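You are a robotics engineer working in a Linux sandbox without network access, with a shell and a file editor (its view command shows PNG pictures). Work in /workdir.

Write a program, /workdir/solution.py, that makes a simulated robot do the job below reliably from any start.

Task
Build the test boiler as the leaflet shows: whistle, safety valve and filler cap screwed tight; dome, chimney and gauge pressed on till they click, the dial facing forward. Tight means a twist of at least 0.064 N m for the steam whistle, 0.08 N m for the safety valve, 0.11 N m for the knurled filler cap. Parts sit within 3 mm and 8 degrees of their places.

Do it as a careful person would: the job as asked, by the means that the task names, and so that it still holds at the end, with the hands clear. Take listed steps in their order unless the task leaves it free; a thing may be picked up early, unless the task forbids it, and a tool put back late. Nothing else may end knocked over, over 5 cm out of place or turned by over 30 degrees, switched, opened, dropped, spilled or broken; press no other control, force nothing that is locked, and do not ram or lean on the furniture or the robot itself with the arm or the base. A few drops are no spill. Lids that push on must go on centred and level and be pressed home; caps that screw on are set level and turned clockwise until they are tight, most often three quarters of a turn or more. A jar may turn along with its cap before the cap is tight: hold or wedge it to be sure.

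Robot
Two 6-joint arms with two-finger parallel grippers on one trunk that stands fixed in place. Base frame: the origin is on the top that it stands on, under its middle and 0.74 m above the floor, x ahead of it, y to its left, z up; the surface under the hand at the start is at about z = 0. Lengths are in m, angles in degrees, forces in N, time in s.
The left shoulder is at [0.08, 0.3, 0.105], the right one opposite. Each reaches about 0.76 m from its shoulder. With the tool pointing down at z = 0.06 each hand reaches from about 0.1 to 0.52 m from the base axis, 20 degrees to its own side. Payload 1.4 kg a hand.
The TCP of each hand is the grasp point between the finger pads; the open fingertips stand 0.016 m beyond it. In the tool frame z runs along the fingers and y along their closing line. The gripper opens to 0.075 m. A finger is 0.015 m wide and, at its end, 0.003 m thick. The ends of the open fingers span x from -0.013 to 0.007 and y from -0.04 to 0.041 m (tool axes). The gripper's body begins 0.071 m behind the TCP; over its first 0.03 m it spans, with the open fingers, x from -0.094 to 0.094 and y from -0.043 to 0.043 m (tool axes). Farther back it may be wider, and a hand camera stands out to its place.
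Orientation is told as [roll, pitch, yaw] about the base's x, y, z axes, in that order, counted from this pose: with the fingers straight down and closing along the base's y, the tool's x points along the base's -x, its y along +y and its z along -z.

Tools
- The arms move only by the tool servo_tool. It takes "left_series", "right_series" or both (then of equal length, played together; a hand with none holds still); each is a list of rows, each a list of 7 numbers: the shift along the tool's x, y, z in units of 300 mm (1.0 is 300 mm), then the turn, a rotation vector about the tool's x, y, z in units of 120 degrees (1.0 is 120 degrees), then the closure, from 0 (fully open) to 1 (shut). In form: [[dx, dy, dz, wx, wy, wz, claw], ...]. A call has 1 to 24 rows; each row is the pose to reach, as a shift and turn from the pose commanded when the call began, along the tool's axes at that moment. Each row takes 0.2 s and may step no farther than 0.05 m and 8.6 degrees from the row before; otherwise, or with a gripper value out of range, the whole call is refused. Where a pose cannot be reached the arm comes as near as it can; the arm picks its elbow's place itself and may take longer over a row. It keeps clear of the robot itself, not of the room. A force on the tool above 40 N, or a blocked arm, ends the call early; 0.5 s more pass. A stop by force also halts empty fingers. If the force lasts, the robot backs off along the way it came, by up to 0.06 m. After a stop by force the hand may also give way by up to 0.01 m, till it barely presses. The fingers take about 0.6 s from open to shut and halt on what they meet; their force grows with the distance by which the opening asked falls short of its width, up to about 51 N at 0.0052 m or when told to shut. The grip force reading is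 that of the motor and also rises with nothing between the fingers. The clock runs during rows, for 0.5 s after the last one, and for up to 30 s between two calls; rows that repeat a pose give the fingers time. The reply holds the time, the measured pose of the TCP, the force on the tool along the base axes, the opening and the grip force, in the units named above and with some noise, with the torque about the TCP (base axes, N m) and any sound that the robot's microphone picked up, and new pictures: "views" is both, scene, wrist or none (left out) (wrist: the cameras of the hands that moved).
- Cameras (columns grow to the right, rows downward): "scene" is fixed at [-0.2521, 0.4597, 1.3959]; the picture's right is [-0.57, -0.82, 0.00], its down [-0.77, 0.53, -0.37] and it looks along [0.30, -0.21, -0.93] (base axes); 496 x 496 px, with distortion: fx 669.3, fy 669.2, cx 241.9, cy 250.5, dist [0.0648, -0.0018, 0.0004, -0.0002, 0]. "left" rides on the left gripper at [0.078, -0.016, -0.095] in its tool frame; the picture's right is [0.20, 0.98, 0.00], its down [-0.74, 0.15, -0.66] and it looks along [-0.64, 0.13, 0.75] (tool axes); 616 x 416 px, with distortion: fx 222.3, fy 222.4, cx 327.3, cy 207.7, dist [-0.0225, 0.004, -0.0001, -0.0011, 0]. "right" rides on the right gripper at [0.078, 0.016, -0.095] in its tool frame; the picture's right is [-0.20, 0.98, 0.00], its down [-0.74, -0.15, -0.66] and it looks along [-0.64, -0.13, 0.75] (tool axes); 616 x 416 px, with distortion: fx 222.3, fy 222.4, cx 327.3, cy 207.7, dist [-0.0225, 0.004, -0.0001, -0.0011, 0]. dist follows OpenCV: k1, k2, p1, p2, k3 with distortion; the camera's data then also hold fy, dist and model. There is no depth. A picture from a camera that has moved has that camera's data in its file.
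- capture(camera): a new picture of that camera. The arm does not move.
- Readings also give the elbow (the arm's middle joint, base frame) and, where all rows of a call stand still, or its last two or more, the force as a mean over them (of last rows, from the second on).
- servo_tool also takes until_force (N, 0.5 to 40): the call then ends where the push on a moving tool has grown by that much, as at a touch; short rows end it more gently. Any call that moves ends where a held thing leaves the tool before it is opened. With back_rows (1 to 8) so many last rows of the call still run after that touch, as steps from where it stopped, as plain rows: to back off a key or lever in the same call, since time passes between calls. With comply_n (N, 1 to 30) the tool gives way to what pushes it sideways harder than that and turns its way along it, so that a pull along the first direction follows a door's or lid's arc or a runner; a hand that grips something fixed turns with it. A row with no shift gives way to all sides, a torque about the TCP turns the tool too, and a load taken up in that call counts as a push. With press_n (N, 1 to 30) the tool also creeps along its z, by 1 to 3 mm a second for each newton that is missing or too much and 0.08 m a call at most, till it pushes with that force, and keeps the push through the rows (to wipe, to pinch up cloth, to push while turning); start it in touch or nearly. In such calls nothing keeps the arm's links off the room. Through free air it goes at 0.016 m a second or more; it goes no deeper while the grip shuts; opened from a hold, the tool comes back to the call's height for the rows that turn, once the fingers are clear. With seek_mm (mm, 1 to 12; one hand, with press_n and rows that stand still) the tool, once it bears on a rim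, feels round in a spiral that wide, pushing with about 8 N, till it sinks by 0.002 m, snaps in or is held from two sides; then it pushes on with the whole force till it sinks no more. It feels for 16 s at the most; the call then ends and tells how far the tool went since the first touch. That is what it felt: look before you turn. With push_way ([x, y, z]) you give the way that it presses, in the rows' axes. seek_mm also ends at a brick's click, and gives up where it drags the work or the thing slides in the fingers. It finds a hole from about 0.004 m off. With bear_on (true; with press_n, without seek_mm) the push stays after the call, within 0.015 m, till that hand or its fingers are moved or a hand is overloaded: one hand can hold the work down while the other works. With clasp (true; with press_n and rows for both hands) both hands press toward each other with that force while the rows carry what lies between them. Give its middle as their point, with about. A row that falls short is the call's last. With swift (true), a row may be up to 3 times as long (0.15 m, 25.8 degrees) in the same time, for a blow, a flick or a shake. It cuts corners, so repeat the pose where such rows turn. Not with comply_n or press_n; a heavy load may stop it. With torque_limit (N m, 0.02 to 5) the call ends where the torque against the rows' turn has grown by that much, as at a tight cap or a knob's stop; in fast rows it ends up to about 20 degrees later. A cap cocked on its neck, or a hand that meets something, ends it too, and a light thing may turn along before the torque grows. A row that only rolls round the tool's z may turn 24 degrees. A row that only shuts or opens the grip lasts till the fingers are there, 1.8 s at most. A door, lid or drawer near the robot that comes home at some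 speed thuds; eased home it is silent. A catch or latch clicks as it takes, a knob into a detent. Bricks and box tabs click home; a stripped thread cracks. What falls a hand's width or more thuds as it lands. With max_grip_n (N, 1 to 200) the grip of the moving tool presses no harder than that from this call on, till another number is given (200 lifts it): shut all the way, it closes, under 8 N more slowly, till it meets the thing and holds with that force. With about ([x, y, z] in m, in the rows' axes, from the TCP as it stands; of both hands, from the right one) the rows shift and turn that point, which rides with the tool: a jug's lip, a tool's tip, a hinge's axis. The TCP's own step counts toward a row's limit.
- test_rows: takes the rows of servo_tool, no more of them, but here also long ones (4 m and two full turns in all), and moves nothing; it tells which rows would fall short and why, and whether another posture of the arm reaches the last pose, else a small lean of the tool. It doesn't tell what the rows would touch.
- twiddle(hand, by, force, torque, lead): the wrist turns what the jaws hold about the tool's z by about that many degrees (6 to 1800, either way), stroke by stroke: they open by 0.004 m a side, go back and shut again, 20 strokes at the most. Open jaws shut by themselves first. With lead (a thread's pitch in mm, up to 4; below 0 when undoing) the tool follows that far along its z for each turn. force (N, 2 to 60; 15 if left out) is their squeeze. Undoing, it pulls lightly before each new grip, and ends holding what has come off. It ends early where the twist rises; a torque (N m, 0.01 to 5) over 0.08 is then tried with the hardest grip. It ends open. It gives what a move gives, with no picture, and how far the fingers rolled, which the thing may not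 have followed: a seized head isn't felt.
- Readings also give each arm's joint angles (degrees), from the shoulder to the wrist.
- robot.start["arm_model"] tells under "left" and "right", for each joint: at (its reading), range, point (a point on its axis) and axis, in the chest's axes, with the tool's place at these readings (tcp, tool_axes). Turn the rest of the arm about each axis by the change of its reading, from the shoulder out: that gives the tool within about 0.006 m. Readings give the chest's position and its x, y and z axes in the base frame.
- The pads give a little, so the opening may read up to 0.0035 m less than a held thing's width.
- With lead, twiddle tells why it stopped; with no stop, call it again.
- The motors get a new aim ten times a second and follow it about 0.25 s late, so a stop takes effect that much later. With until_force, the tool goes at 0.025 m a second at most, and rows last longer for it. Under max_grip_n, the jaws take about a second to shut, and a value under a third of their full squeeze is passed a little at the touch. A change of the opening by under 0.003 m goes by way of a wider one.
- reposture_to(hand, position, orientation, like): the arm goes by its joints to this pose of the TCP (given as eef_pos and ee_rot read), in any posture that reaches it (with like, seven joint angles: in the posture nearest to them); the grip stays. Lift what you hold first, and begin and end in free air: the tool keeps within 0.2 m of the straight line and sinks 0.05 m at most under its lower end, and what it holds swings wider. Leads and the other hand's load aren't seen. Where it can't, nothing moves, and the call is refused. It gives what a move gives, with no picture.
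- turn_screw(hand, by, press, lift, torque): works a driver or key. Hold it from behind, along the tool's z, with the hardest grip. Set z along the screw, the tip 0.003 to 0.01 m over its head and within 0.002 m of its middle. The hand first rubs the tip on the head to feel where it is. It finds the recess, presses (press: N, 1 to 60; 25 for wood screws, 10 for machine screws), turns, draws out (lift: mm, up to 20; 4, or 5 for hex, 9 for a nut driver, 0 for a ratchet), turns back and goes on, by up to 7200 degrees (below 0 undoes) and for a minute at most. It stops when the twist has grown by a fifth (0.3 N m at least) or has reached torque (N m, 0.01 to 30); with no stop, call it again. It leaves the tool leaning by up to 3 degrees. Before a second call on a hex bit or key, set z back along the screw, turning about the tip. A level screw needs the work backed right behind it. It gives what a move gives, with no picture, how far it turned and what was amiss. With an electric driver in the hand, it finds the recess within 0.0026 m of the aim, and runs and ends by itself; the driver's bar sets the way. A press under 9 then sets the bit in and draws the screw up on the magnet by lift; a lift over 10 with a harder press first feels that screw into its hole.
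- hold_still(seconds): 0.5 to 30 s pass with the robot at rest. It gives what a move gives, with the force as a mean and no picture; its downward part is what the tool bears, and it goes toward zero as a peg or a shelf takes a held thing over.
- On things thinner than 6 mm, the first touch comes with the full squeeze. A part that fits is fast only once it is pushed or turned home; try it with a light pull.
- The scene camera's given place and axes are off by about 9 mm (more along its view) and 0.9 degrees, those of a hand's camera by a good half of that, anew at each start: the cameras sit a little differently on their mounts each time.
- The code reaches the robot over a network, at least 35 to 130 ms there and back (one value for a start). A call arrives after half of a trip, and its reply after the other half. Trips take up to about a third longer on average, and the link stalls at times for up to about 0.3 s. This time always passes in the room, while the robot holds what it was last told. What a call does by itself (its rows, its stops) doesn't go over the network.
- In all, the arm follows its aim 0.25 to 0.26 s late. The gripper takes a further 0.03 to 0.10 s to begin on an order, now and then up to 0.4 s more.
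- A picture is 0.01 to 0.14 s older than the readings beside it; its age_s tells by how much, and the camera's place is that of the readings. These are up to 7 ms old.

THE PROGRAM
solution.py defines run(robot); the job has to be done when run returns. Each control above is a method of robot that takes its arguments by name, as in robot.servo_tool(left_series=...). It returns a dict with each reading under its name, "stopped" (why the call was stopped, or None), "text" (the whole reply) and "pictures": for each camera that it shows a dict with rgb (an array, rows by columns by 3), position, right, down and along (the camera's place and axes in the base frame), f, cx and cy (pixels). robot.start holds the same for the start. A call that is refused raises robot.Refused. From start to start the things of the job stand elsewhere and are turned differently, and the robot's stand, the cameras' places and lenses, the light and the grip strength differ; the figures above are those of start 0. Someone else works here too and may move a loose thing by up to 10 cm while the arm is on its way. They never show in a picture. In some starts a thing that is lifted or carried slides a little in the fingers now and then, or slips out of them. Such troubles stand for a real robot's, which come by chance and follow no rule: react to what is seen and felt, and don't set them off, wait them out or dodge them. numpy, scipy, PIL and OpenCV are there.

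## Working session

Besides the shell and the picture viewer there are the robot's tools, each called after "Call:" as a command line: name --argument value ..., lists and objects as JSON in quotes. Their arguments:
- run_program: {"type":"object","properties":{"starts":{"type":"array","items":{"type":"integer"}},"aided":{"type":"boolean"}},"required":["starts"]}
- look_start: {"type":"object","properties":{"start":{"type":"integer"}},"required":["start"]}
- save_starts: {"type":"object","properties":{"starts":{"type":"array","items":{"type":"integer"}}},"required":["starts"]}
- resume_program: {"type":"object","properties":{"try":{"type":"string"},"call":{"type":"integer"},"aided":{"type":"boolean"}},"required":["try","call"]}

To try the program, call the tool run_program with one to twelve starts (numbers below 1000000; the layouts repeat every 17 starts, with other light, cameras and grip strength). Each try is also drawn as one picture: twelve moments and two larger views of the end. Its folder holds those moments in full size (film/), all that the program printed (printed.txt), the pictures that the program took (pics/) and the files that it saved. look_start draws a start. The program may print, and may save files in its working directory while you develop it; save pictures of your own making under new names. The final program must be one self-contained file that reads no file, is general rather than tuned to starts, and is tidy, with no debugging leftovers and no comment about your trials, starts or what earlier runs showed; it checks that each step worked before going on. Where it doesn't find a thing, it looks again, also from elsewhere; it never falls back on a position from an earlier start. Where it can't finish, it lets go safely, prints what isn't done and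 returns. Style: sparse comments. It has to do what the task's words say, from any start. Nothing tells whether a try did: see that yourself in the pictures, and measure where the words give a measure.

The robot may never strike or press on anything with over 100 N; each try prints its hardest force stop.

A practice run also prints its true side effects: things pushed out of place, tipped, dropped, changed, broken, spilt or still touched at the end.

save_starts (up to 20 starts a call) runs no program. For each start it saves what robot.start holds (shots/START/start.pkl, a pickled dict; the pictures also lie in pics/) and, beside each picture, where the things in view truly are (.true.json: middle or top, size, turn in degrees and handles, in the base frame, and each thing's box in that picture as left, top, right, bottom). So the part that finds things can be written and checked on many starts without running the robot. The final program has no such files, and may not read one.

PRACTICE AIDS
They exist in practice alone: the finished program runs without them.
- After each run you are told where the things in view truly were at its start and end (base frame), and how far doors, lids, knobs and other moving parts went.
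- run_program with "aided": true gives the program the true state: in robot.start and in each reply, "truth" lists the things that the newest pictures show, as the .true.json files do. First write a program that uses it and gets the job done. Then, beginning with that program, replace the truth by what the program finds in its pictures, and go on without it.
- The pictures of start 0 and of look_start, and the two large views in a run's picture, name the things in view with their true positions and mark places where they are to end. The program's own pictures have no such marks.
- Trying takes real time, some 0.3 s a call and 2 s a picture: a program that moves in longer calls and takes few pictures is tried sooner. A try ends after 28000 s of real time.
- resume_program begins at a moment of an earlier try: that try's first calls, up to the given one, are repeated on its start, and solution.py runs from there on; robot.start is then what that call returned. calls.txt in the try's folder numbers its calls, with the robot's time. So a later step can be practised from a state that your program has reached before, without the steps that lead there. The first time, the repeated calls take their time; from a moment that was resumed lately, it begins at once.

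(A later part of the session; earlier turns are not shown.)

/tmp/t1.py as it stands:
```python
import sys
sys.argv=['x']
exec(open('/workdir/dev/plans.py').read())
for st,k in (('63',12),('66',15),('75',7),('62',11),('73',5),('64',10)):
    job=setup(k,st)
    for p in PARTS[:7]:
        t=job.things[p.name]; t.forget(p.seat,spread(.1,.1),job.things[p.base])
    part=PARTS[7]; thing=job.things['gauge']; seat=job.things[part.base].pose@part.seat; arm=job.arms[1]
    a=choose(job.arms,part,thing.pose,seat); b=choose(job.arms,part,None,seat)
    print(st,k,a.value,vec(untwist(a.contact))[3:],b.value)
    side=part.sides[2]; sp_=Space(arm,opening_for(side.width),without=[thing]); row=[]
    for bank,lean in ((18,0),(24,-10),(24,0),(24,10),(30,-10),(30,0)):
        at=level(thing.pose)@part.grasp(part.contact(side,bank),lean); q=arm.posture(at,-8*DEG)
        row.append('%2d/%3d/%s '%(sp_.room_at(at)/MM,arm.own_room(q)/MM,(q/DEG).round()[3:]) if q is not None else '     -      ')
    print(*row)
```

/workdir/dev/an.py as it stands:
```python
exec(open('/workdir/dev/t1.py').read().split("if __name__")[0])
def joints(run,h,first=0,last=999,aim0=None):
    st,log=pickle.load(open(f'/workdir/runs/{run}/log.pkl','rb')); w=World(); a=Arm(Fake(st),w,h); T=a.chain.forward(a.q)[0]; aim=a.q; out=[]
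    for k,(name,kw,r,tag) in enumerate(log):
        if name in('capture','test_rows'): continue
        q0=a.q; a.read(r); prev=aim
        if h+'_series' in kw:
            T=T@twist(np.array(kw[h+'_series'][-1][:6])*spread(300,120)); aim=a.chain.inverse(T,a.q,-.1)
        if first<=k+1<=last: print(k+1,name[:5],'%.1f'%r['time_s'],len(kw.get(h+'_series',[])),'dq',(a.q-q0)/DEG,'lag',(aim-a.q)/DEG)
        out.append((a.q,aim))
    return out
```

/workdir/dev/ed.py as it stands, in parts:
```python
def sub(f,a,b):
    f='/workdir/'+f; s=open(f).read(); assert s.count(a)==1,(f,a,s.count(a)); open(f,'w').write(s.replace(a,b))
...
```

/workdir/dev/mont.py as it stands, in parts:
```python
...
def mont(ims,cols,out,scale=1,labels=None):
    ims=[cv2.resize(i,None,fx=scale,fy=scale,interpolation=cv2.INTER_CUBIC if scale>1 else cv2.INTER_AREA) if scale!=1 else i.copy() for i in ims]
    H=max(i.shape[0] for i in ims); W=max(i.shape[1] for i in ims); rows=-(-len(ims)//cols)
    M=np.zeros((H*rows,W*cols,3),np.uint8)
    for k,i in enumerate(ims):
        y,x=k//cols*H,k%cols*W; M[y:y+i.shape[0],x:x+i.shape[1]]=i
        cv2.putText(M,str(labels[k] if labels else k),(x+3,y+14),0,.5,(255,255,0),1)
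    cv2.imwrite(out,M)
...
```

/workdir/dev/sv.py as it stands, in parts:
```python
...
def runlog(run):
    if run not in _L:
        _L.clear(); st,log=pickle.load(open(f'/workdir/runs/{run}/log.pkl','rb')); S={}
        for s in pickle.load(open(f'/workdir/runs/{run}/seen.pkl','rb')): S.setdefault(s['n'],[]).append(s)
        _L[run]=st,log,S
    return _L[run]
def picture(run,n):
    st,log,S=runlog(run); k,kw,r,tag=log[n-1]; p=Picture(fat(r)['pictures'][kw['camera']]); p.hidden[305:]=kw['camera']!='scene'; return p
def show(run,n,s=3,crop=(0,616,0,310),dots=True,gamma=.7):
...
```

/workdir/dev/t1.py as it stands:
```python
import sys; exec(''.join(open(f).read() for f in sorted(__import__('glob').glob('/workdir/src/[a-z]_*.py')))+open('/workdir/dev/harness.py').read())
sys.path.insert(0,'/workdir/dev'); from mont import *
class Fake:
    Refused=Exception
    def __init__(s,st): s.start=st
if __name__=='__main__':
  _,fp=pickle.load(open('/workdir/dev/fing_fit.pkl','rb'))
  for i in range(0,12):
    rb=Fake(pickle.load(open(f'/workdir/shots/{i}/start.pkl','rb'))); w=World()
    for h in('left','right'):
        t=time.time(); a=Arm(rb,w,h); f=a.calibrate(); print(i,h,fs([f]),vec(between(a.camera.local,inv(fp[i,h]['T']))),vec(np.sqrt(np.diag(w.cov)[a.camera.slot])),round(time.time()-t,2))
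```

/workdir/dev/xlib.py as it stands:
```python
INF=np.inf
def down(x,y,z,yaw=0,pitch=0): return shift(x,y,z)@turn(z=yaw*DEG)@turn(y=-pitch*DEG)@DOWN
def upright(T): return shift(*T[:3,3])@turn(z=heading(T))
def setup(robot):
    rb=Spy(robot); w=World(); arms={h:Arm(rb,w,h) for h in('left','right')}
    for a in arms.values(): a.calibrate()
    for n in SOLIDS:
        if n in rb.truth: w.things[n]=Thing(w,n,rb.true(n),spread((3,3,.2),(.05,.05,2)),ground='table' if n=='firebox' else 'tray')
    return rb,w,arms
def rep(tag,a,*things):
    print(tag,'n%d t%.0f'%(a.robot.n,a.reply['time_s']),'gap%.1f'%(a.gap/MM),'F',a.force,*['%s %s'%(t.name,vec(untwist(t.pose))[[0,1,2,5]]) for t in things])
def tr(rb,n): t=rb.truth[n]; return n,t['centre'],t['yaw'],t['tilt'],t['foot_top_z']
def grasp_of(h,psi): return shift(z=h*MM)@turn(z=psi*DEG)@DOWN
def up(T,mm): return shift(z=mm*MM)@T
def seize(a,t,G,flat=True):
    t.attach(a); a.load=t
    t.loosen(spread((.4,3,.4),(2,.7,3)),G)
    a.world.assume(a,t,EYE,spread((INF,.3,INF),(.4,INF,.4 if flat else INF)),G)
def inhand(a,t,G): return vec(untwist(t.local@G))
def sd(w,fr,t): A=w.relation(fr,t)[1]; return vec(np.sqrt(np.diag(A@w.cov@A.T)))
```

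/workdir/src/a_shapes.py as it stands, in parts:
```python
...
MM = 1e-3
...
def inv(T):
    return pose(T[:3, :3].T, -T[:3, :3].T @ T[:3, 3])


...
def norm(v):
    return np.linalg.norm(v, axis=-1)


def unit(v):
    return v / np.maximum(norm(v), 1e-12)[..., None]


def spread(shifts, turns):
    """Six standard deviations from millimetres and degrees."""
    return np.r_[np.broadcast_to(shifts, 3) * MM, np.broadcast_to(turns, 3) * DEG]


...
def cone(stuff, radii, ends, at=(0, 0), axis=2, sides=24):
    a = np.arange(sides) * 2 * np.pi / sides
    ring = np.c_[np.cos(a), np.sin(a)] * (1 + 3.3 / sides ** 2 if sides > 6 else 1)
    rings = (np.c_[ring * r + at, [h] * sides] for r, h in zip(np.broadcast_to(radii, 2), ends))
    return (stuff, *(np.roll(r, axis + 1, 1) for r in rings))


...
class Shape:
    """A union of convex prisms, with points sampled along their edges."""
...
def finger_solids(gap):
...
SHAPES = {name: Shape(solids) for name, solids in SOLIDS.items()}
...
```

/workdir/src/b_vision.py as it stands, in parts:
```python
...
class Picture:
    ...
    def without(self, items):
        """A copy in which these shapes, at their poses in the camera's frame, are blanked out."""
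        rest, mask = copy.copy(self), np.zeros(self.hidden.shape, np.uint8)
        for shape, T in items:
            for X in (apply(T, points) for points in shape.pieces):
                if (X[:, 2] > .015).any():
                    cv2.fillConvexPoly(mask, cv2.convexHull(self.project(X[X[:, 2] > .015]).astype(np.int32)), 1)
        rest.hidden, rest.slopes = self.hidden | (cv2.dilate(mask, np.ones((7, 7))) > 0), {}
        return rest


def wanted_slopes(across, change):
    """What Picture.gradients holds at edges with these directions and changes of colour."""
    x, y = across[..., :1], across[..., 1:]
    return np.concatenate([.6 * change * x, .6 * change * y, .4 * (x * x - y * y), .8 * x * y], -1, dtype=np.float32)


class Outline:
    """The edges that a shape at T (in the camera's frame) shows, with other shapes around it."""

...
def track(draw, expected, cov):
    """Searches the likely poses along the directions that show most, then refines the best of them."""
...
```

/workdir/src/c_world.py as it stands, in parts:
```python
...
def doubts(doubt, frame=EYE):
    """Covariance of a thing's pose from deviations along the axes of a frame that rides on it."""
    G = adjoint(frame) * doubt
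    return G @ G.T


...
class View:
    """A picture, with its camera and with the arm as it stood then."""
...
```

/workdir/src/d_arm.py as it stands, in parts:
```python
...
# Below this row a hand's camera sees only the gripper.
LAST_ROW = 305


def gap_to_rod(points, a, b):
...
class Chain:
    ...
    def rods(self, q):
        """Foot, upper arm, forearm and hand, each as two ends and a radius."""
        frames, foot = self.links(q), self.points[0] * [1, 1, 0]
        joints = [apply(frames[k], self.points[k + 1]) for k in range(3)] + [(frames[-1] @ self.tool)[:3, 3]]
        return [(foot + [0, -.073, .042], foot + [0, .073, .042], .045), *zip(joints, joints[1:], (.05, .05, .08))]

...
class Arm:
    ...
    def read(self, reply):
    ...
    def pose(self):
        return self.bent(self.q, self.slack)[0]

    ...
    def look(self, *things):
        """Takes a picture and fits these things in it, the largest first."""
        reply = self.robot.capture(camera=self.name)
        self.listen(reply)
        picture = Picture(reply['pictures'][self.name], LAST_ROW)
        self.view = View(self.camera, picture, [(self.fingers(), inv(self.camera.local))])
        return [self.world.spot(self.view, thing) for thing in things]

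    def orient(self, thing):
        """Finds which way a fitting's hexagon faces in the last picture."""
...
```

```bash
cd /workdir; export OMP_NUM_THREADS=1; cat dev/sfit.py | head -30; cat dev/d.sh; cat dev/ed.py; cat dev/mont.py; for s in 92 78 79 80 90; do echo == $s; W=170 dev/d.sh 032_start$s PLAN.gauge '$^' 'travelled|checkpoint|lead' | grep -n -E 'look|TROUBLE' | head -5; done
```

```text
exec(open('/workdir/dev/an.py').read())
class P(dict):
    __getattr__=dict.__getitem__
def sfit(build,p0,views,free=None,widths=(2,1.5,1,.8,.7,.7),sd=2.):
    """views: dict(pic,T,ground,others,[prior sd6],[arg]); pose per view free"""
    p=dict(p0); free=list(p0 if free is None else free); nf=len(free)
    for width in widths:
        terms=[]; cache={}
        for v in views:
            a=v.get('arg',())
            if a not in cache:
                m=Shape(build(P(p),*a)); cache[a]=m,[(Shape(build(P({**p,k:p[k]+1e-3}),*a),m.counts).points-m.points)/1e-3 for k in free]
            m,dX=cache[a]; v['shape']=m; v.setdefault('T0',v['T'])
            o=Outline(v['pic'],m,v['T'],v.get('others',()),v['ground']); at,w=o.peaks(int(2*width+2))
            Js=np.stack([((v['pic'].project(apply(v['T'],o.points+d[o.index]*1e-2))-o.pixels)*o.across).sum(1)/1e-2 for d in dX],1)
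            terms.append((at,w,np.c_[Js,np.einsum('nij,ni->nj',o.flow(),o.across)]))
        N=nf+6*len(views); x=np.zeros(N)
        pw=np.concatenate([[1/sd**2]*nf]+[1/v.get('prior',spread(10,3))**2 for v in views]); x0=np.concatenate([[p[k]-p0[k] for k in free]]+[between(v['T0'],v['T']) for v in views])
        for it in range(5):
            H=np.diag(pw); b=-pw*x0
            for j,(at,w,J) in enumerate(terms):
                ix=np.r_[:nf,nf+6*j:nf+6*j+6]; r,hit=pull(at,w,J@x[ix],width); k=hit/(hit+.15)*.3/min(width,2)**2
                H[np.ix_(ix,ix)]+=J.T@(J*k[:,None]); b[ix]+=J.T@(k*r); views[j]['score']=hit.mean()
            x=np.linalg.solve(H,b)
        for j,k in enumerate(free): p[k]+=x[j]
        for j,v in enumerate(views): v['T']=v['T']@twist(x[nf+6*j:nf+6*j+6])
    err=np.sqrt(np.diag(np.linalg.inv(H))[:nf])
    print(', '.join('%s=%.2f'%(k,p[k])+('(%.1f)'%e if e>.25 else '') for k,e in zip(free,err))); print('scores',np.array([v['score'] for v in views]))
    return p
def draw(v,s=4,pad=10,gamma=.7,dots=True):
#!/bin/bash
# d.sh RUN FROM_PATTERN TO_PATTERN [exclude]
sed -e 's/  */ /g; s/\[ /[/g' /workdir/runs/$1/dbg.txt | sed -n "/$2/,/$3/p" | grep -v -E "${4:-travelled|align|checkpoint}" | cut -c1-${W:-175}
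def sub(f,a,b):
    f='/workdir/'+f; s=open(f).read(); assert s.count(a)==1,(f,a,s.count(a)); open(f,'w').write(s.replace(a,b))
def cut(f,a,b,new):
    f='/workdir/'+f; s=open(f).read(); assert s.count(a)==1,(f,a,s.count(a)); i=s.index(a); j=s.index(b,i+1) if b else len(s); open(f,'w').write(s[:i]+new+s[j:])
import cv2,numpy as np
def mont(ims,cols,out,scale=1,labels=None):
    ims=[cv2.resize(i,None,fx=scale,fy=scale,interpolation=cv2.INTER_CUBIC if scale>1 else cv2.INTER_AREA) if scale!=1 else i.copy() for i in ims]
    H=max(i.shape[0] for i in ims); W=max(i.shape[1] for i in ims); rows=-(-len(ims)//cols)
    M=np.zeros((H*rows,W*cols,3),np.uint8)
    for k,i in enumerate(ims):
        y,x=k//cols*H,k%cols*W; M[y:y+i.shape[0],x:x+i.shape[1]]=i
        cv2.putText(M,str(labels[k] if labels else k),(x+3,y+14),0,.5,(255,255,0),1)
    cv2.imwrite(out,M)
def zoom(rgb,x0,x1,y0,y1,s=3,gamma=1.,grid=20):
    im=(255*(rgb[y0:y1,x0:x1,::-1]/255.)**gamma).astype(np.uint8)
    im=cv2.resize(im,None,fx=s,fy=s,interpolation=cv2.INTER_CUBIC)
    if grid:
      for x in range(-(-x0//grid)*grid,x1,grid):
        cv2.putText(im,str(x),(int((x-x0+.5)*s)-10,im.shape[0]-3),0,.35,(0,255,255))
        for y in range(-(-y0//grid)*grid,y1,grid): cv2.circle(im,(int((x-x0+.5)*s),int((y-y0+.5)*s)),1,(0,255,0),-1)
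      for y in range(-(-y0//grid)*grid,y1,grid): cv2.putText(im,str(y),(0,int((y-y0+.5)*s)+4),0,.35,(0,255,255))
    return im
== 92
13:n610 t1292 r g30.6 F[1 -2 3] look [0.50 n729 s1.0] [0.47 n760 s2.9] [0.62 n362 s0.9 g0.01] off [10.62 45.82 55.61 2.54 -6.73 -1.84] err[-8. 1. -0.4] tilt7 hand [0.74 -0.1
14:n612 t1303 r g30.6 F[1 0 2] look [0.20 n1231 s1.0 BAD] [0.19 n1164 s1.0] [0.63 n361 s1.0 g0.01] off [-1.22 10.57 15.85 -0.4 0.07 -0.29] err[-0.4 0.2 -1.8] tilt1 hand [0.7
15:n612 t1303 r g30.6 F[1 0 2] TROUBLE the firebox is not where it was
23:n656 t1404 r g11.1 F[-2 -3 -2] look [0.34 n353 s1.8] [0.16 n330 s3.5 BAD] [0.50 n175 s0.5 g0.01] off [-0.64 -3. 59.06 0.45 0.1 -0.61] err[-7. 1. 0.4] tilt1 hand [-1.6 0.2
24:n658 t1414 r g11.1 F[1 2 1] look [0.41 n354 s0.7] [0.16 n324 s3.3 BAD] [0.48 n175 s0.5 g0.01] off [0.63 -0.6 26.48 0.5 0.56 0.03] err[-7.4 1.4 0.7] tilt1 hand [-1.6 0.21 
== 78
13:n622 t1270 r g31.0 F[0 -2 0] look [0.32 n1011 s1.3] [0.54 n1209 s1.6] [0.64 n314 s0.4 g0.01] off [12.24 17.01 56.31 14.17 -12.51 -5.42] err[-0.3 -0.2 -1.5] tilt18 hand [0
14:n624 t1280 r g31.0 F[-2 0 -2] look [0.20 n1076 s0.9 BAD] [0.58 n994 s1.4] [0.66 n314 s0.5 g0.00] off [-0.21 1. 18.49 -0.04 -3.08 -0.55] err[-0.1 0.4 -2.1] tilt3 hand [0.8
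15:n624 t1280 r g31.0 F[-2 0 -2] TROUBLE the firebox is not where it was
22:n660 t1347 r g30.6 F[0 -1 0] look [0.30 n1060 s1.2] [0.55 n1195 s1.2] [0.63 n313 s0.7 g0.01] off [13.53 12.92 49.55 11.84 -15.22 -5.24] err[-0.5 0.5 -2.3] tilt19 hand [0.
23:n662 t1358 r g30.6 F[-2 1 -2] look [0.20 n1078 s1.2 BAD] [0.58 n999 s1.3] [0.67 n313 s0.8 g0.00] off [0.16 1.7 18.56 -0.06 -2.96 -0.76] err[-0.4 -0. -2.1] tilt4 hand [0.6
== 79
8:n669 t1497 r g30.5 F[1 -2 0] look [0.37 n730 s1.9] [0.33 n894 s3.2] [0.54 n338 s0.5 g-0.00] off [15.43 37.32 54.98 5.57 -6.63 -3.5 ] err[13.5 0.5 0. ] tilt8 hand [-0.16 -
9:n671 t1509 r g30.5 F[1 -1 1] look [0.08 n1157 s1.3 BAD] [0.03 n1145 s1.2 BAD] [0.52 n336 s0.7 g0.01] off [2.29 1.37 18.56 2.84 -3.38 -1.49] err[-0.9 0. -1.1] tilt4 hand [
10:n671 t1509 r g30.5 F[1 -1 1] TROUBLE the firebox is not where it was
== 80
8:n623 t1298 r g30.5 F[1 -2 1] look [0.52 n603 s0.6] [0.47 n772 s1.0] [0.66 n324 s0.8 g0.00] off [10.7 42.1 56.99 5.08 -6.08 -3.76] err[5.2 5.5 -0.2] tilt8 hand [-0.58 0.08
9:n625 t1310 r g30.5 F[-3 0 -2] look [0.08 n1089 s0.4 BAD] [0.19 n1130 s0.9] [0.68 n325 s0.6 g0.01] off [-1.22 0.15 17.89 -0.36 -2.53 -0.6 ] err[-0.9 0.2 -0.7] tilt3 hand [
10:n625 t1310 r g30.5 F[-3 0 -2] TROUBLE the firebox is not where it was
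17:n666 t1392 r g30.7 F[1 -3 1] look [0.47 n425 s0.8] [0.46 n625 s1.3] [0.62 n326 s0.6 g0.02] off [9.44 52.23 65.41 6.41 -6.47 -3.21] err[6. 5.7 -0.8] tilt8 hand [-1.25 -0.0
18:n669 t1406 r g30.7 F[0 2 -1] look [0.12 n1132 s0.9 BAD] [0.20 n1106 s0.8] [0.65 n327 s0.4 g0.01] off [-2.43 4.68 19.04 -0.35 0.18 0.09] err[-0.3 0.4 -0.6] tilt1 hand [-1.
== 90
7:n575 t1256 r g30.6 F[0 -2 1] look [0.41 n1109 s0.5] [0.53 n1058 s2.0] [0.70 n316 s0.7 g-0.00] off [12.09 16.8 56.96 11.64 -14.31 -4.33] err[-0.6 0.6 -0.8] tilt18 hand [0.
8:n577 t1268 r g30.6 F[-1 1 -1] look [0.19 n1143 s2.1 BAD] [0.59 n1087 s2.1] [0.73 n315 s0.6 g0.00] off [6.52 2.49 18.14 2.2 -3.95 -0.9 ] err[-0.5 0. -1.5] tilt4 hand [0.61
9:n577 t1268 r g30.6 F[-1 1 -1] TROUBLE the firebox is not where it was
17:n613 t1338 r g30.3 F[0 -1 2] look [0.37 n1137 s0.9] [0.58 n1155 s1.8] [0.67 n311 s0.4 g0.00] off [11.78 11.15 56.42 11.1 -15.09 -4.6 ] err[-0. 0.2 -1.4] tilt18 hand [0.49
18:n615 t1350 r g30.3 F[-1 1 -1] look [0.18 n1160 s0.9 BAD] [0.58 n1107 s0.8] [0.73 n310 s0.4 g-0.00] off [7.72 2.48 18.16 2.19 -4.35 -0.95] err[-0.5 -0. -1.5] tilt5 hand [0
```

```bash
cd /workdir; sed -n 1,254p src/a_shapes.py
```

```text
"""Builds the test boiler: burner, barrel, three screwed and three pressed fittings.

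Known shapes are fitted to the edges in the hand cameras' pictures. One Kalman filter holds the places of all
things together with the errors of the arms, and the joints' friction is fed forward for fine moves.
"""
import copy
import heapq
import re
from collections import namedtuple
from contextlib import contextmanager, suppress
from functools import lru_cache
from itertools import combinations_with_replacement

import cv2
import numpy as np
from scipy.spatial.transform import Rotation

MM = 1e-3
DEG = np.pi / 180
ANY = np.inf
EYE = np.eye(4)
DOWN = np.diag([-1., 1., -1., 1.])


class Hopeless(Exception):
    """The job cannot be finished."""


class Trouble(Exception):
    """A step has gone wrong and may be tried again."""


class Stopped(Trouble):
    pass


class Slipped(Trouble):
    pass


# ---------------------------------------------------------------- poses

def pose(R, p=(0, 0, 0)):
    T = np.eye(4)
    T[:3, :3], T[:3, 3] = R, p
    return T


def twist(v):
    return pose(cv2.Rodrigues(np.array(v[3:], float))[0], v[:3])


def untwist(T):
    return np.r_[T[:3, 3], Rotation.from_matrix(T[:3, :3]).as_rotvec()]


def shift(x=0., y=0., z=0.):
    return pose(np.eye(3), (x, y, z))


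def turn(x=0., y=0., z=0.):
    return twist([0, 0, 0, x, y, z])


def inv(T):
    return pose(T[:3, :3].T, -T[:3, :3].T @ T[:3, 3])


def apply(T, X):
    return np.asarray(X) @ T[:3, :3].T + T[:3, 3]


def between(A, B):
    return untwist(inv(A) @ B)


def adjoint(T):
    R = T[:3, :3]
    return np.block([[R, np.cross(T[:3, 3], R.T).T], [np.zeros((3, 3)), R]])


def heading(T):
    return np.arctan2(-T[0, 1], T[1, 1])


def wrap(angle, period=2 * np.pi):
    return (angle + period / 2) % period - period / 2


def norm(v):
    return np.linalg.norm(v, axis=-1)


def unit(v):
    return v / np.maximum(norm(v), 1e-12)[..., None]


def spread(shifts, turns):
    """Six standard deviations from millimetres and degrees."""
    return np.r_[np.broadcast_to(shifts, 3) * MM, np.broadcast_to(turns, 3) * DEG]


# ---------------------------------------------------------------- shapes, in millimetres

def box(stuff, xs, ys, zs):
    ring = np.array([[xs[i], ys[j]] for i, j in ((0, 0), (1, 0), (1, 1), (0, 1))], float)
    return (stuff, *(np.c_[ring, [z] * 4] for z in zs))


def cone(stuff, radii, ends, at=(0, 0), axis=2, sides=24):
    a = np.arange(sides) * 2 * np.pi / sides
    ring = np.c_[np.cos(a), np.sin(a)] * (1 + 3.3 / sides ** 2 if sides > 6 else 1)
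    rings = (np.c_[ring * r + at, [h] * sides] for r, h in zip(np.broadcast_to(radii, 2), ends))
    return (stuff, *(np.roll(r, axis + 1, 1) for r in rings))


def nut(flats, height):
    return cone('brass', flats / np.sqrt(3), (0, height), sides=6)


class Shape:
    """A union of convex prisms, with points sampled along their edges."""

    def __init__(self, solids, counts=None):
        parts, self.counts = [], []
        for k, (_, a, b) in enumerate(solids):
            n, a, b = len(a), a * MM, b * MM
            a1, b1, i = np.roll(a, -1, 0), np.roll(b, -1, 0), np.arange(n)
            normals = unit(np.vstack([np.cross(b1 - a, b - a1), np.cross(a, a1).sum(0), np.cross(b, b1).sum(0)]))
            on = np.vstack([(a + a1 + b + b1) / 4, a.mean(0), b.mean(0)])
            normals *= np.sign(((on - on[-2:].mean(0)) * normals).sum(1))[:, None]
            start, run = np.vstack([a, b, a]), np.vstack([a1 - a, b1 - b, b - a])
            count = counts[k] if counts else np.maximum(1, np.round(norm(run) / MM)).astype(int)
            self.counts.append(count)
            e = np.repeat(np.arange(3 * n), count)
            step = run[e] / count[e, None]
            place = np.arange(len(e)) - (np.cumsum(count) - count)[e] + .5
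            faces = np.c_[np.r_[i, i, i], np.r_[[n] * n, [n + 1] * n, (i - 1) % n]]
            parts.append((normals, (normals * on).sum(1), start[e] + step * place[:, None], step, normals[faces[e]]))
        self.normals, self.offsets, self.points, self.steps, self.flanks = map(np.concatenate, zip(*parts))
        self.pieces, sizes = [p[2] for p in parts], [len(p[0]) for p in parts]
        self.first = np.cumsum(sizes) - sizes
        self.stuff = np.repeat([STUFFS.index(s[0]) for s in solids], sizes)
        self.sharp = (self.flanks[:, 0] * self.flanks[:, 1]).sum(1) < .85
        self.bounds = np.array([self.points.min(0) - MM, self.points.max(0) + MM])

    def cast(self, eye, rays):
        """Depth and face at which each ray enters the shape; depth 9 for a miss."""
        depth, face = np.full(len(rays), 9.), np.zeros(len(rays), int)
        slabs = (self.bounds - eye)[:, None] / (rays + 1e-12)
        near = slabs.min(0).max(1) < slabs.max(0).min(1)
        if near.any():
            slope = (rays[near] @ self.normals.T + 1e-12).astype(np.float32)
            t = (self.offsets - self.normals @ eye).astype(np.float32) / slope
            entries = np.where(slope < 0, t, np.float32(-9))
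            enter = np.maximum.reduceat(entries, self.first, 1)
            leave = np.minimum.reduceat(np.where(slope > 0, t, np.float32(9)), self.first, 1)
            enter[(enter > leave) | (enter < 0)] = 9
            depth[near] = least = enter.min(1)
            face[near] = (entries == least[:, None]).argmax(1)
        return depth, face

    def distance(self, points):
        """Lower bound of the distance of each point from the shape."""
        return np.maximum.reduceat(points @ self.normals.T - self.offsets, self.first, 1).min(1)


# Brightness, redness and yellowness of each material.
LOOKS = dict(black=(.75, 0, 0), wood=(1.15, .45, .1), table=(1.65, .17, .22), tray=(1.75, .02, .05),
             copper=(1.3, .55, .3), brass=(1.45, .2, .55), steel=(1.5, .02, .03), red=(1.2, 1., .05),
             white=(1.9, .02, .04), finger=(.9, .03, .03))
STUFFS = list(LOOKS)
COLOURS = np.array(list(LOOKS.values()))

WORKS_X, POST_AT, PLATE_Z, CRADLE_Z = -10., (119., -30.15), 12., 36.
AXIS_Z, BUSH_Z, COLLAR_Z = 36., 67., 52.
# Place along the barrel, radius and length of the stud, and radius of its bush.
STUDS = dict(chimney=(-86, 8., 9, 13.9), whistle=(-44, 2.8, 8, 8.85), dome=(0, 10.5, 9, 14.55), valve=(44, 3.75, 8, 8.85),
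             cap=(86, 4.75, 8, 8.85))


def coarse(stuff, a, b):
    """The same solid with eight sides at most, grown to hold it."""
    if len(a) < 16:
        return stuff, a, b
    return (stuff, *(ring.mean(0) + 1.07 * (ring[::len(ring) // 8] - ring.mean(0)) for ring in (a, b)))


def skin(solids, pitch):
    """Points spread over the sides of the solids, in metres."""
    points = []
    for _, a, b in solids:
        for t in np.linspace(0, 1, int(norm(b - a).max() / pitch) + 2):
            ring = a + t * (b - a)
            for p, q in zip(ring, np.roll(ring, -1, 0)):
                points += list(np.linspace(p, q, int(norm(q - p) / pitch) + 1, endpoint=False))
    return np.array(points) * MM


def firebox_solids():
    solids = [box('wood', (-135, 135), (-51.7, 51.7), (0, PLATE_Z))]
    for s in (-1, 1):
        for xs, ys, zs in (((52.6, 89.4), (-26, 26), (PLATE_Z, CRADLE_Z)), ((86.5, 89.4), (-26, 26), (CRADLE_Z, 42.5)),
                           ((52.6, 89.4), (23, 26), (CRADLE_Z, 42.5)), ((52.6, 89.4), (-26, -23), (CRADLE_Z, 42.5)),
                           ((-52.6, 52.6), (16, 26), (PLATE_Z, 16.3)), ((27.7, 30.8), (-16, 16), (PLATE_Z, 16.3))):
            solids.append(box('black', WORKS_X + s * np.array(xs), s * np.array(ys), zs))
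    return solids + [cone('brass', 8.8, (PLATE_Z, 15.6), POST_AT), cone('copper', 3, (15.6, 48), POST_AT, sides=16),
                     cone('brass', 7.8, (48, 51.8), POST_AT), cone('brass', 3.45, (51.8, 58.3), POST_AT),
                     cone('brass', (3.45, 2.4), (58.3, 60), POST_AT)]


def barrel_solids():
    shell = [('copper', 27.85, (-62.1, 102)), ('copper', (27.85, 25), (102, 105)), ('black', 27.6, (-104, -66.1))]
    shell += [('brass', 28.2, (x - 2, x + 2)) for x in (-64.1, -22, 22, 66)]
    solids = [cone(*ring, at=(0, AXIS_Z), axis=0, sides=40) for ring in shell]
    solids.append(box('black', (-85.2, 85.2), (-21.3, 21.3), (0, 17)))
    for name, (x, radius, length, bush) in STUDS.items():
        stud, bevel = ('copper', 1.5) if radius > 6 else ('brass', .7)
        top = BUSH_Z + length
        solids += [cone('black' if name == 'chimney' else 'brass', bush, (57, BUSH_Z), (x, 0)),
                   cone(stud, radius, (BUSH_Z, top - 2.6), (x, 0)), cone(stud, (radius, radius - bevel), (top - 2.6, top), (x, 0))]
    return solids


def finger_solids(gap):
    sections = ((16, 5.4, -5.7, 0, 3), (-10.9, 6.2, -28.5, .6, 7), (-53.9, 6.3, -67.3, 3.5, 24.5))
    solids = []
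    for s in (-1, 1):
        rings = [box('', (back, front), (s * (gap / 2 + inner), s * (gap / 2 + outer)), (z,))[1]
                 for z, front, back, inner, outer in sections]
        solids += [('finger', a, b) for a, b in zip(rings, rings[1:])]
    return solids


SOLIDS = dict(
    leaflet=[('white', *(np.array([[x, -96, 0], [x, 96, 0], [x, 38, 265]], float) for x in (-210, 210)))],
    firebox=firebox_solids(),
    barrel=barrel_solids(),
    burner=[box('brass', (-27, 27), (-15, 15), (0, 15.3)), box('white', (-25.5, 25.5), (-13.3, 13.3), (15.3, 16)),
            *(cone('black', .7, (16, 16.02), (5 * i, 5 * j - 7.5), sides=8) for i in range(-4, 5) for j in range(4))],
    whistle=[nut(13.8, 10), cone('brass', 2.9, (10, 14.4), sides=12), cone('steel', 6, (14.4, 35.3)),
             cone('steel', (6, 2.95), (35.3, 38.6))],
    valve=[nut(15.7, 9.5), cone('brass', 6.9, (9.5, 15.4)), cone('black', 4.5, (15.4, 27), sides=12),
           cone('red', 6.9, (27, 31.3))],
    cap=[nut(18.4, 9.3), cone('brass', 10.65, (9.3, 18.5))],
    dome=[cone('brass', 14.75, (0, 15.7)), cone('brass', (14.75, 14.3), (15.7, 18.9)), cone('brass', (14.3, 6.95), (18.9, 27.8))],
    chimney=[cone('black', 13.95, (0, .5)), cone('black', (13.95, 10.75), (.5, 2.7)), cone('black', 10.75, (2.7, 63.4)),
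             cone('copper', (11, 14), (63.4, 71.8)), cone('black', 8, (71.8, 71.82))],
    gauge=[nut(15.7, 10.3), cone('brass', 2.7, (10.3, 15), sides=12), cone('brass', 15.6, (-5.8, 5.7), (29.1, 0), axis=1),
           cone('white', 15, (-6, -5.8), (29.1, 0), axis=1)])
SHAPES = {name: Shape(solids) for name, solids in SOLIDS.items()}
HULLS = {name: Shape([coarse(*s) for s in solids if norm(s[2] - s[1]).max() > .5]) for name, solids in SOLIDS.items()}
```

```bash
cd /workdir; export OMP_NUM_THREADS=1; cat dev/an.py | head -20; cat > dev/own.py <<'EOF'
exec(open('/workdir/dev/sv.py').read())
from mont import mont
def rod_shape(a,b,r):
    L=norm(b-a); z=unit(b-a); x=unit(np.cross(z,[0,1,0])); T=pose(np.c_[x,np.cross(z,x),z],a)
    return Shape([cone('black',r/MM,(-r/MM,(L+r)/MM),sides=8)]),T
ims=[]
for run,n in [('032_start92',612),('032_start92',610),('032_start78',624),('032_start79',671),('032_start80',625),('032_start90',577)]:
    st,log,S=runlog(run); v=S[n][-1]; pic=picture(run,n); ch=Chain(st,v['arm'])
    a,b,r=ch.rods(v['q'])[1]; sh,T=rod_shape(a,b,.05)
    zone=pic.without([(sh,inv(v['cam'])@T)]).hidden
    sm=cv2.GaussianBlur(pic.look,(0,0),1.2)
    grey=(abs(sm[...,1])+abs(sm[...,2])<.25)
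    m=cv2.morphologyEx((grey&zone).astype(np.uint8),cv2.MORPH_OPEN,np.ones((7,7)))
    im=show(run,n,s=1,dots=True)
    for mm,col in ((zone,(255,0,0)),(m,(0,0,255))):
        cs,_=cv2.findContours(mm[:310].astype(np.uint8),cv2.RETR_LIST,cv2.CHAIN_APPROX_NONE); cv2.drawContours(im,cs,-1,col,1)
    ims.append(im)
mont(ims,2,'/workdir/v/own.png',1.25)
EOF
cd dev && python3 own.py
```

```text
exec(open('/workdir/dev/t1.py').read().split("if __name__")[0])
def joints(run,h,first=0,last=999,aim0=None):
    st,log=pickle.load(open(f'/workdir/runs/{run}/log.pkl','rb')); w=World(); a=Arm(Fake(st),w,h); T=a.chain.forward(a.q)[0]; aim=a.q; out=[]
    for k,(name,kw,r,tag) in enumerate(log):
        if name in('capture','test_rows'): continue
        q0=a.q; a.read(r); prev=aim
        if h+'_series' in kw:
            T=T@twist(np.array(kw[h+'_series'][-1][:6])*spread(300,120)); aim=a.chain.inverse(T,a.q,-.1)
        if first<=k+1<=last: print(k+1,name[:5],'%.1f'%r['time_s'],len(kw.get(h+'_series',[])),'dq',(a.q-q0)/DEG,'lag',(aim-a.q)/DEG)
        out.append((a.q,aim))
    return out
```

View /workdir/v/own.png

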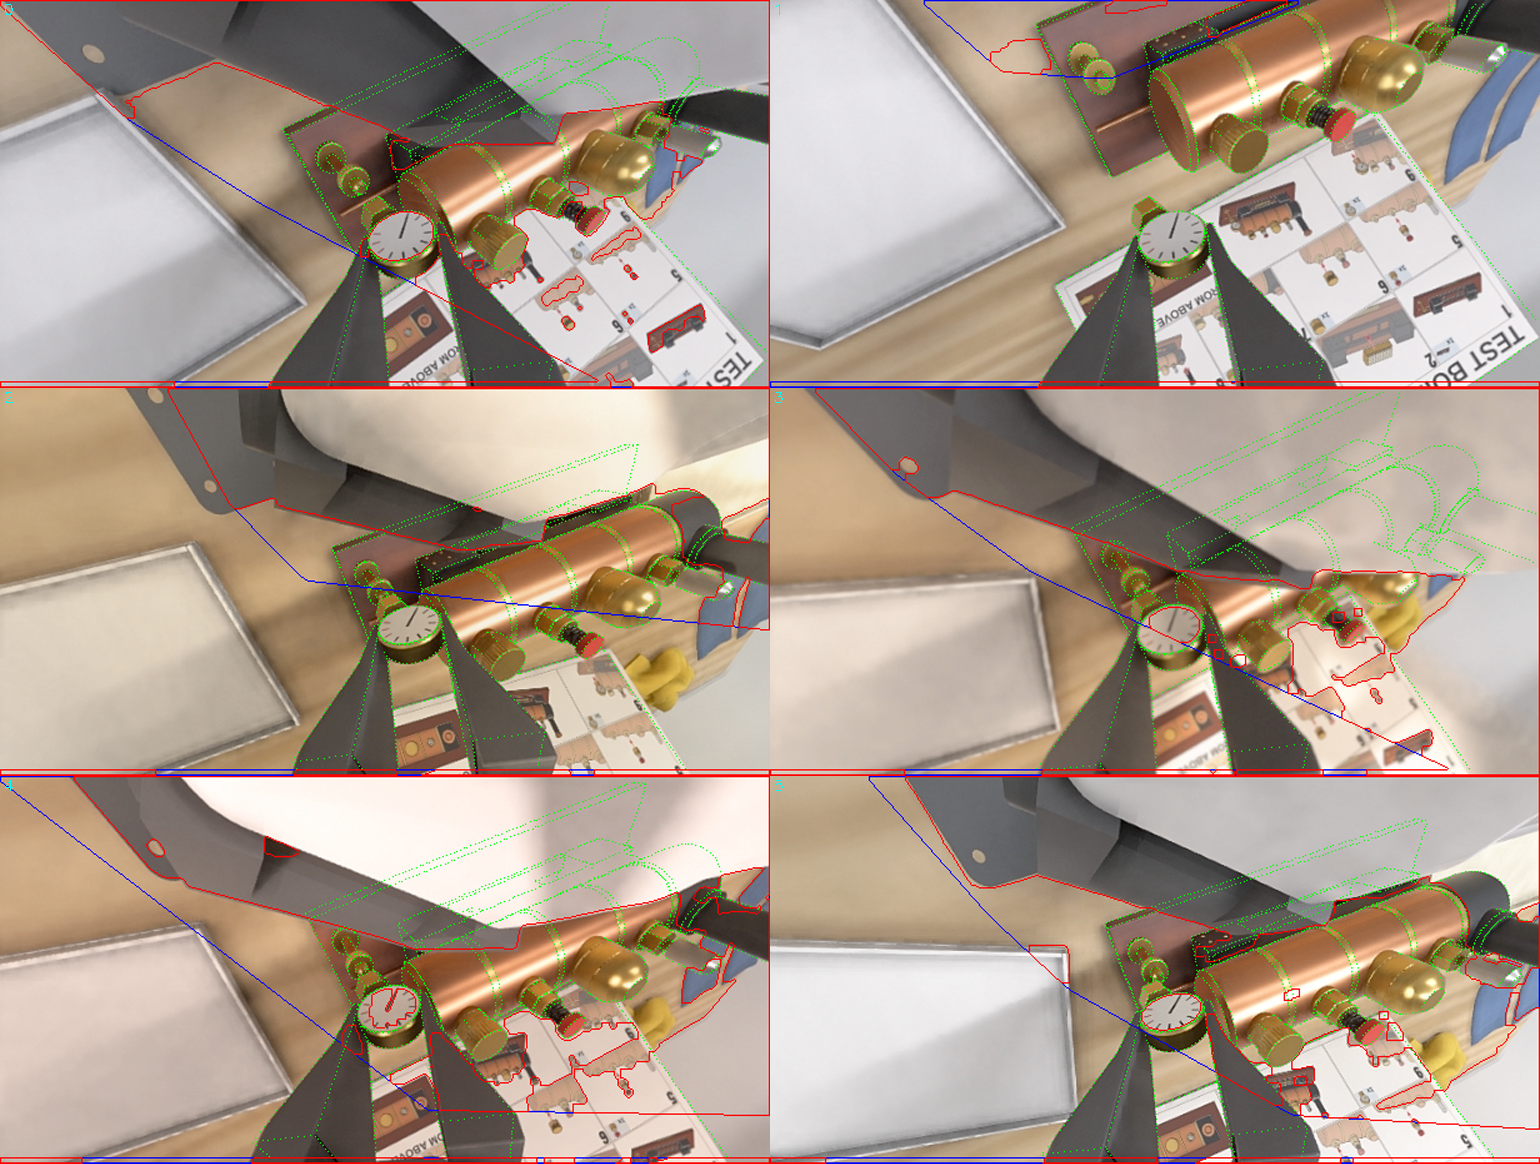

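```bash
cd /workdir; export OMP_NUM_THREADS=1; cat > /tmp/e1.py <<'EOF'
exec(open('/workdir/dev/ed.py').read())
sub('src/b_vision.py','''        return rest


def wanted_slopes''','''        return rest

    def hide_grey(self, shape, T):
        """Blanks out what hangs in from the top without colour, within a shape that roughly holds it."""
        grey = abs(cv2.GaussianBlur(self.look, (0, 0), 1.2)[..., 1:]).sum(2) < .25
        grey = cv2.morphologyEx(grey.astype(np.uint8), cv2.MORPH_CLOSE, np.ones((5, 21)))
        hanging = np.logical_and.accumulate((grey > 0) & self.without([(shape, T)]).hidden)
        self.hidden |= cv2.dilate(hanging.astype(np.uint8), np.ones((7, 7))) > 0


def wanted_slopes''')
sub('src/d_arm.py','''LAST_ROW = 305
''','''LAST_ROW = 305
UPPER_ARM = Shape([cone('black', 46, (-46, 310), sides=8)])
''')
sub('src/d_arm.py','''        picture = Picture(reply['pictures'][self.name], LAST_ROW)
        self.view = View(self.camera, picture, [''','''        picture = Picture(reply['pictures'][self.name], LAST_ROW)
        shoulder, elbow, _ = self.chain.rods(self.q)[1]
        upright = Rotation.align_vectors([elbow - shoulder], [(0, 0, 1)])[0].as_matrix()
        picture.hide_grey(UPPER_ARM, inv(self.camera.pose) @ pose(upright, shoulder))
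        self.view = View(self.camera, picture, [''')
EOF
python3 /tmp/e1.py; ./build.sh dev/harness.py; head -12 dev/t1.py; cat > dev/own.py <<'EOF'
exec(open('/workdir/dev/sv.py').read())
from mont import mont
ims=[]
for run,n in [('032_start92',612),('032_start92',610),('032_start78',624),('032_start79',671),('032_start80',625),('032_start90',577)]:
    st,log,S=runlog(run); v=S[n][-1]; pic=picture(run,n); ch=Chain(st,v['arm'])
    a,b,r=ch.rods(v['q'])[1]; R=Rotation.align_vectors([b-a],[(0,0,1)])[0].as_matrix()
    pic.hide_grey(UPPER_ARM,inv(v['cam'])@pose(R,a))
    im=show(run,n,s=1,dots=True)
    cs,_=cv2.findContours(pic.hidden[:300].astype(np.uint8),cv2.RETR_LIST,cv2.CHAIN_APPROX_NONE); cv2.drawContours(im,cs,-1,(0,0,255),1)
    ims.append(im); out=[]
    for name in ('firebox','barrel'):
        others=[(SHAPES[k],T) for k,T in v['poses'].items() if k!=name]+[(Shape(finger_solids(v['gap']/MM)),inv(v['local']))]
        f=track(lambda at:Outline(pic,SHAPES[name],at,others,'table'),v['poses'][name],doubts(spread(.6,.2)))
        out.append('%s %.2f n%d s%.1f'%(name,f.score,f.count,f.surprise))
    print(run,n,round(norm(b-a),3),out)
mont(ims,2,'/workdir/v/own.png',1.)
EOF
cd dev && python3 own.py
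```

```text
import sys; exec(''.join(open(f).read() for f in sorted(__import__('glob').glob('/workdir/src/[a-z]_*.py')))+open('/workdir/dev/harness.py').read())
sys.path.insert(0,'/workdir/dev'); from mont import *
class Fake:
    Refused=Exception
    def __init__(s,st): s.start=st
if __name__=='__main__':
  _,fp=pickle.load(open('/workdir/dev/fing_fit.pkl','rb'))
  for i in range(0,12):
    rb=Fake(pickle.load(open(f'/workdir/shots/{i}/start.pkl','rb'))); w=World()
    for h in('left','right'):
        t=time.time(); a=Arm(rb,w,h); f=a.calibrate(); print(i,h,fs([f]),vec(between(a.camera.local,inv(fp[i,h]['T']))),vec(np.sqrt(np.diag(w.cov)[a.camera.slot])),round(time.time()-t,2))
032_start92 612 0.264 ['firebox 0.47 n432 s1.3', 'barrel 0.45 n400 s0.7']
032_start92 610 0.264 ['firebox 0.46 n706 s1.6', 'barrel 0.53 n736 s0.9']
032_start78 624 0.264 ['firebox 0.43 n425 s1.3', 'barrel 0.61 n819 s0.8']
032_start79 671 0.264 ['firebox 0.26 n281 s1.1', 'barrel 0.23 n231 s1.0']
032_start80 625 0.264 ['firebox 0.40 n195 s1.5', 'barrel 0.42 n446 s0.4']
032_start90 577 0.264 ['firebox 0.46 n396 s1.1', 'barrel 0.59 n701 s0.2']
```

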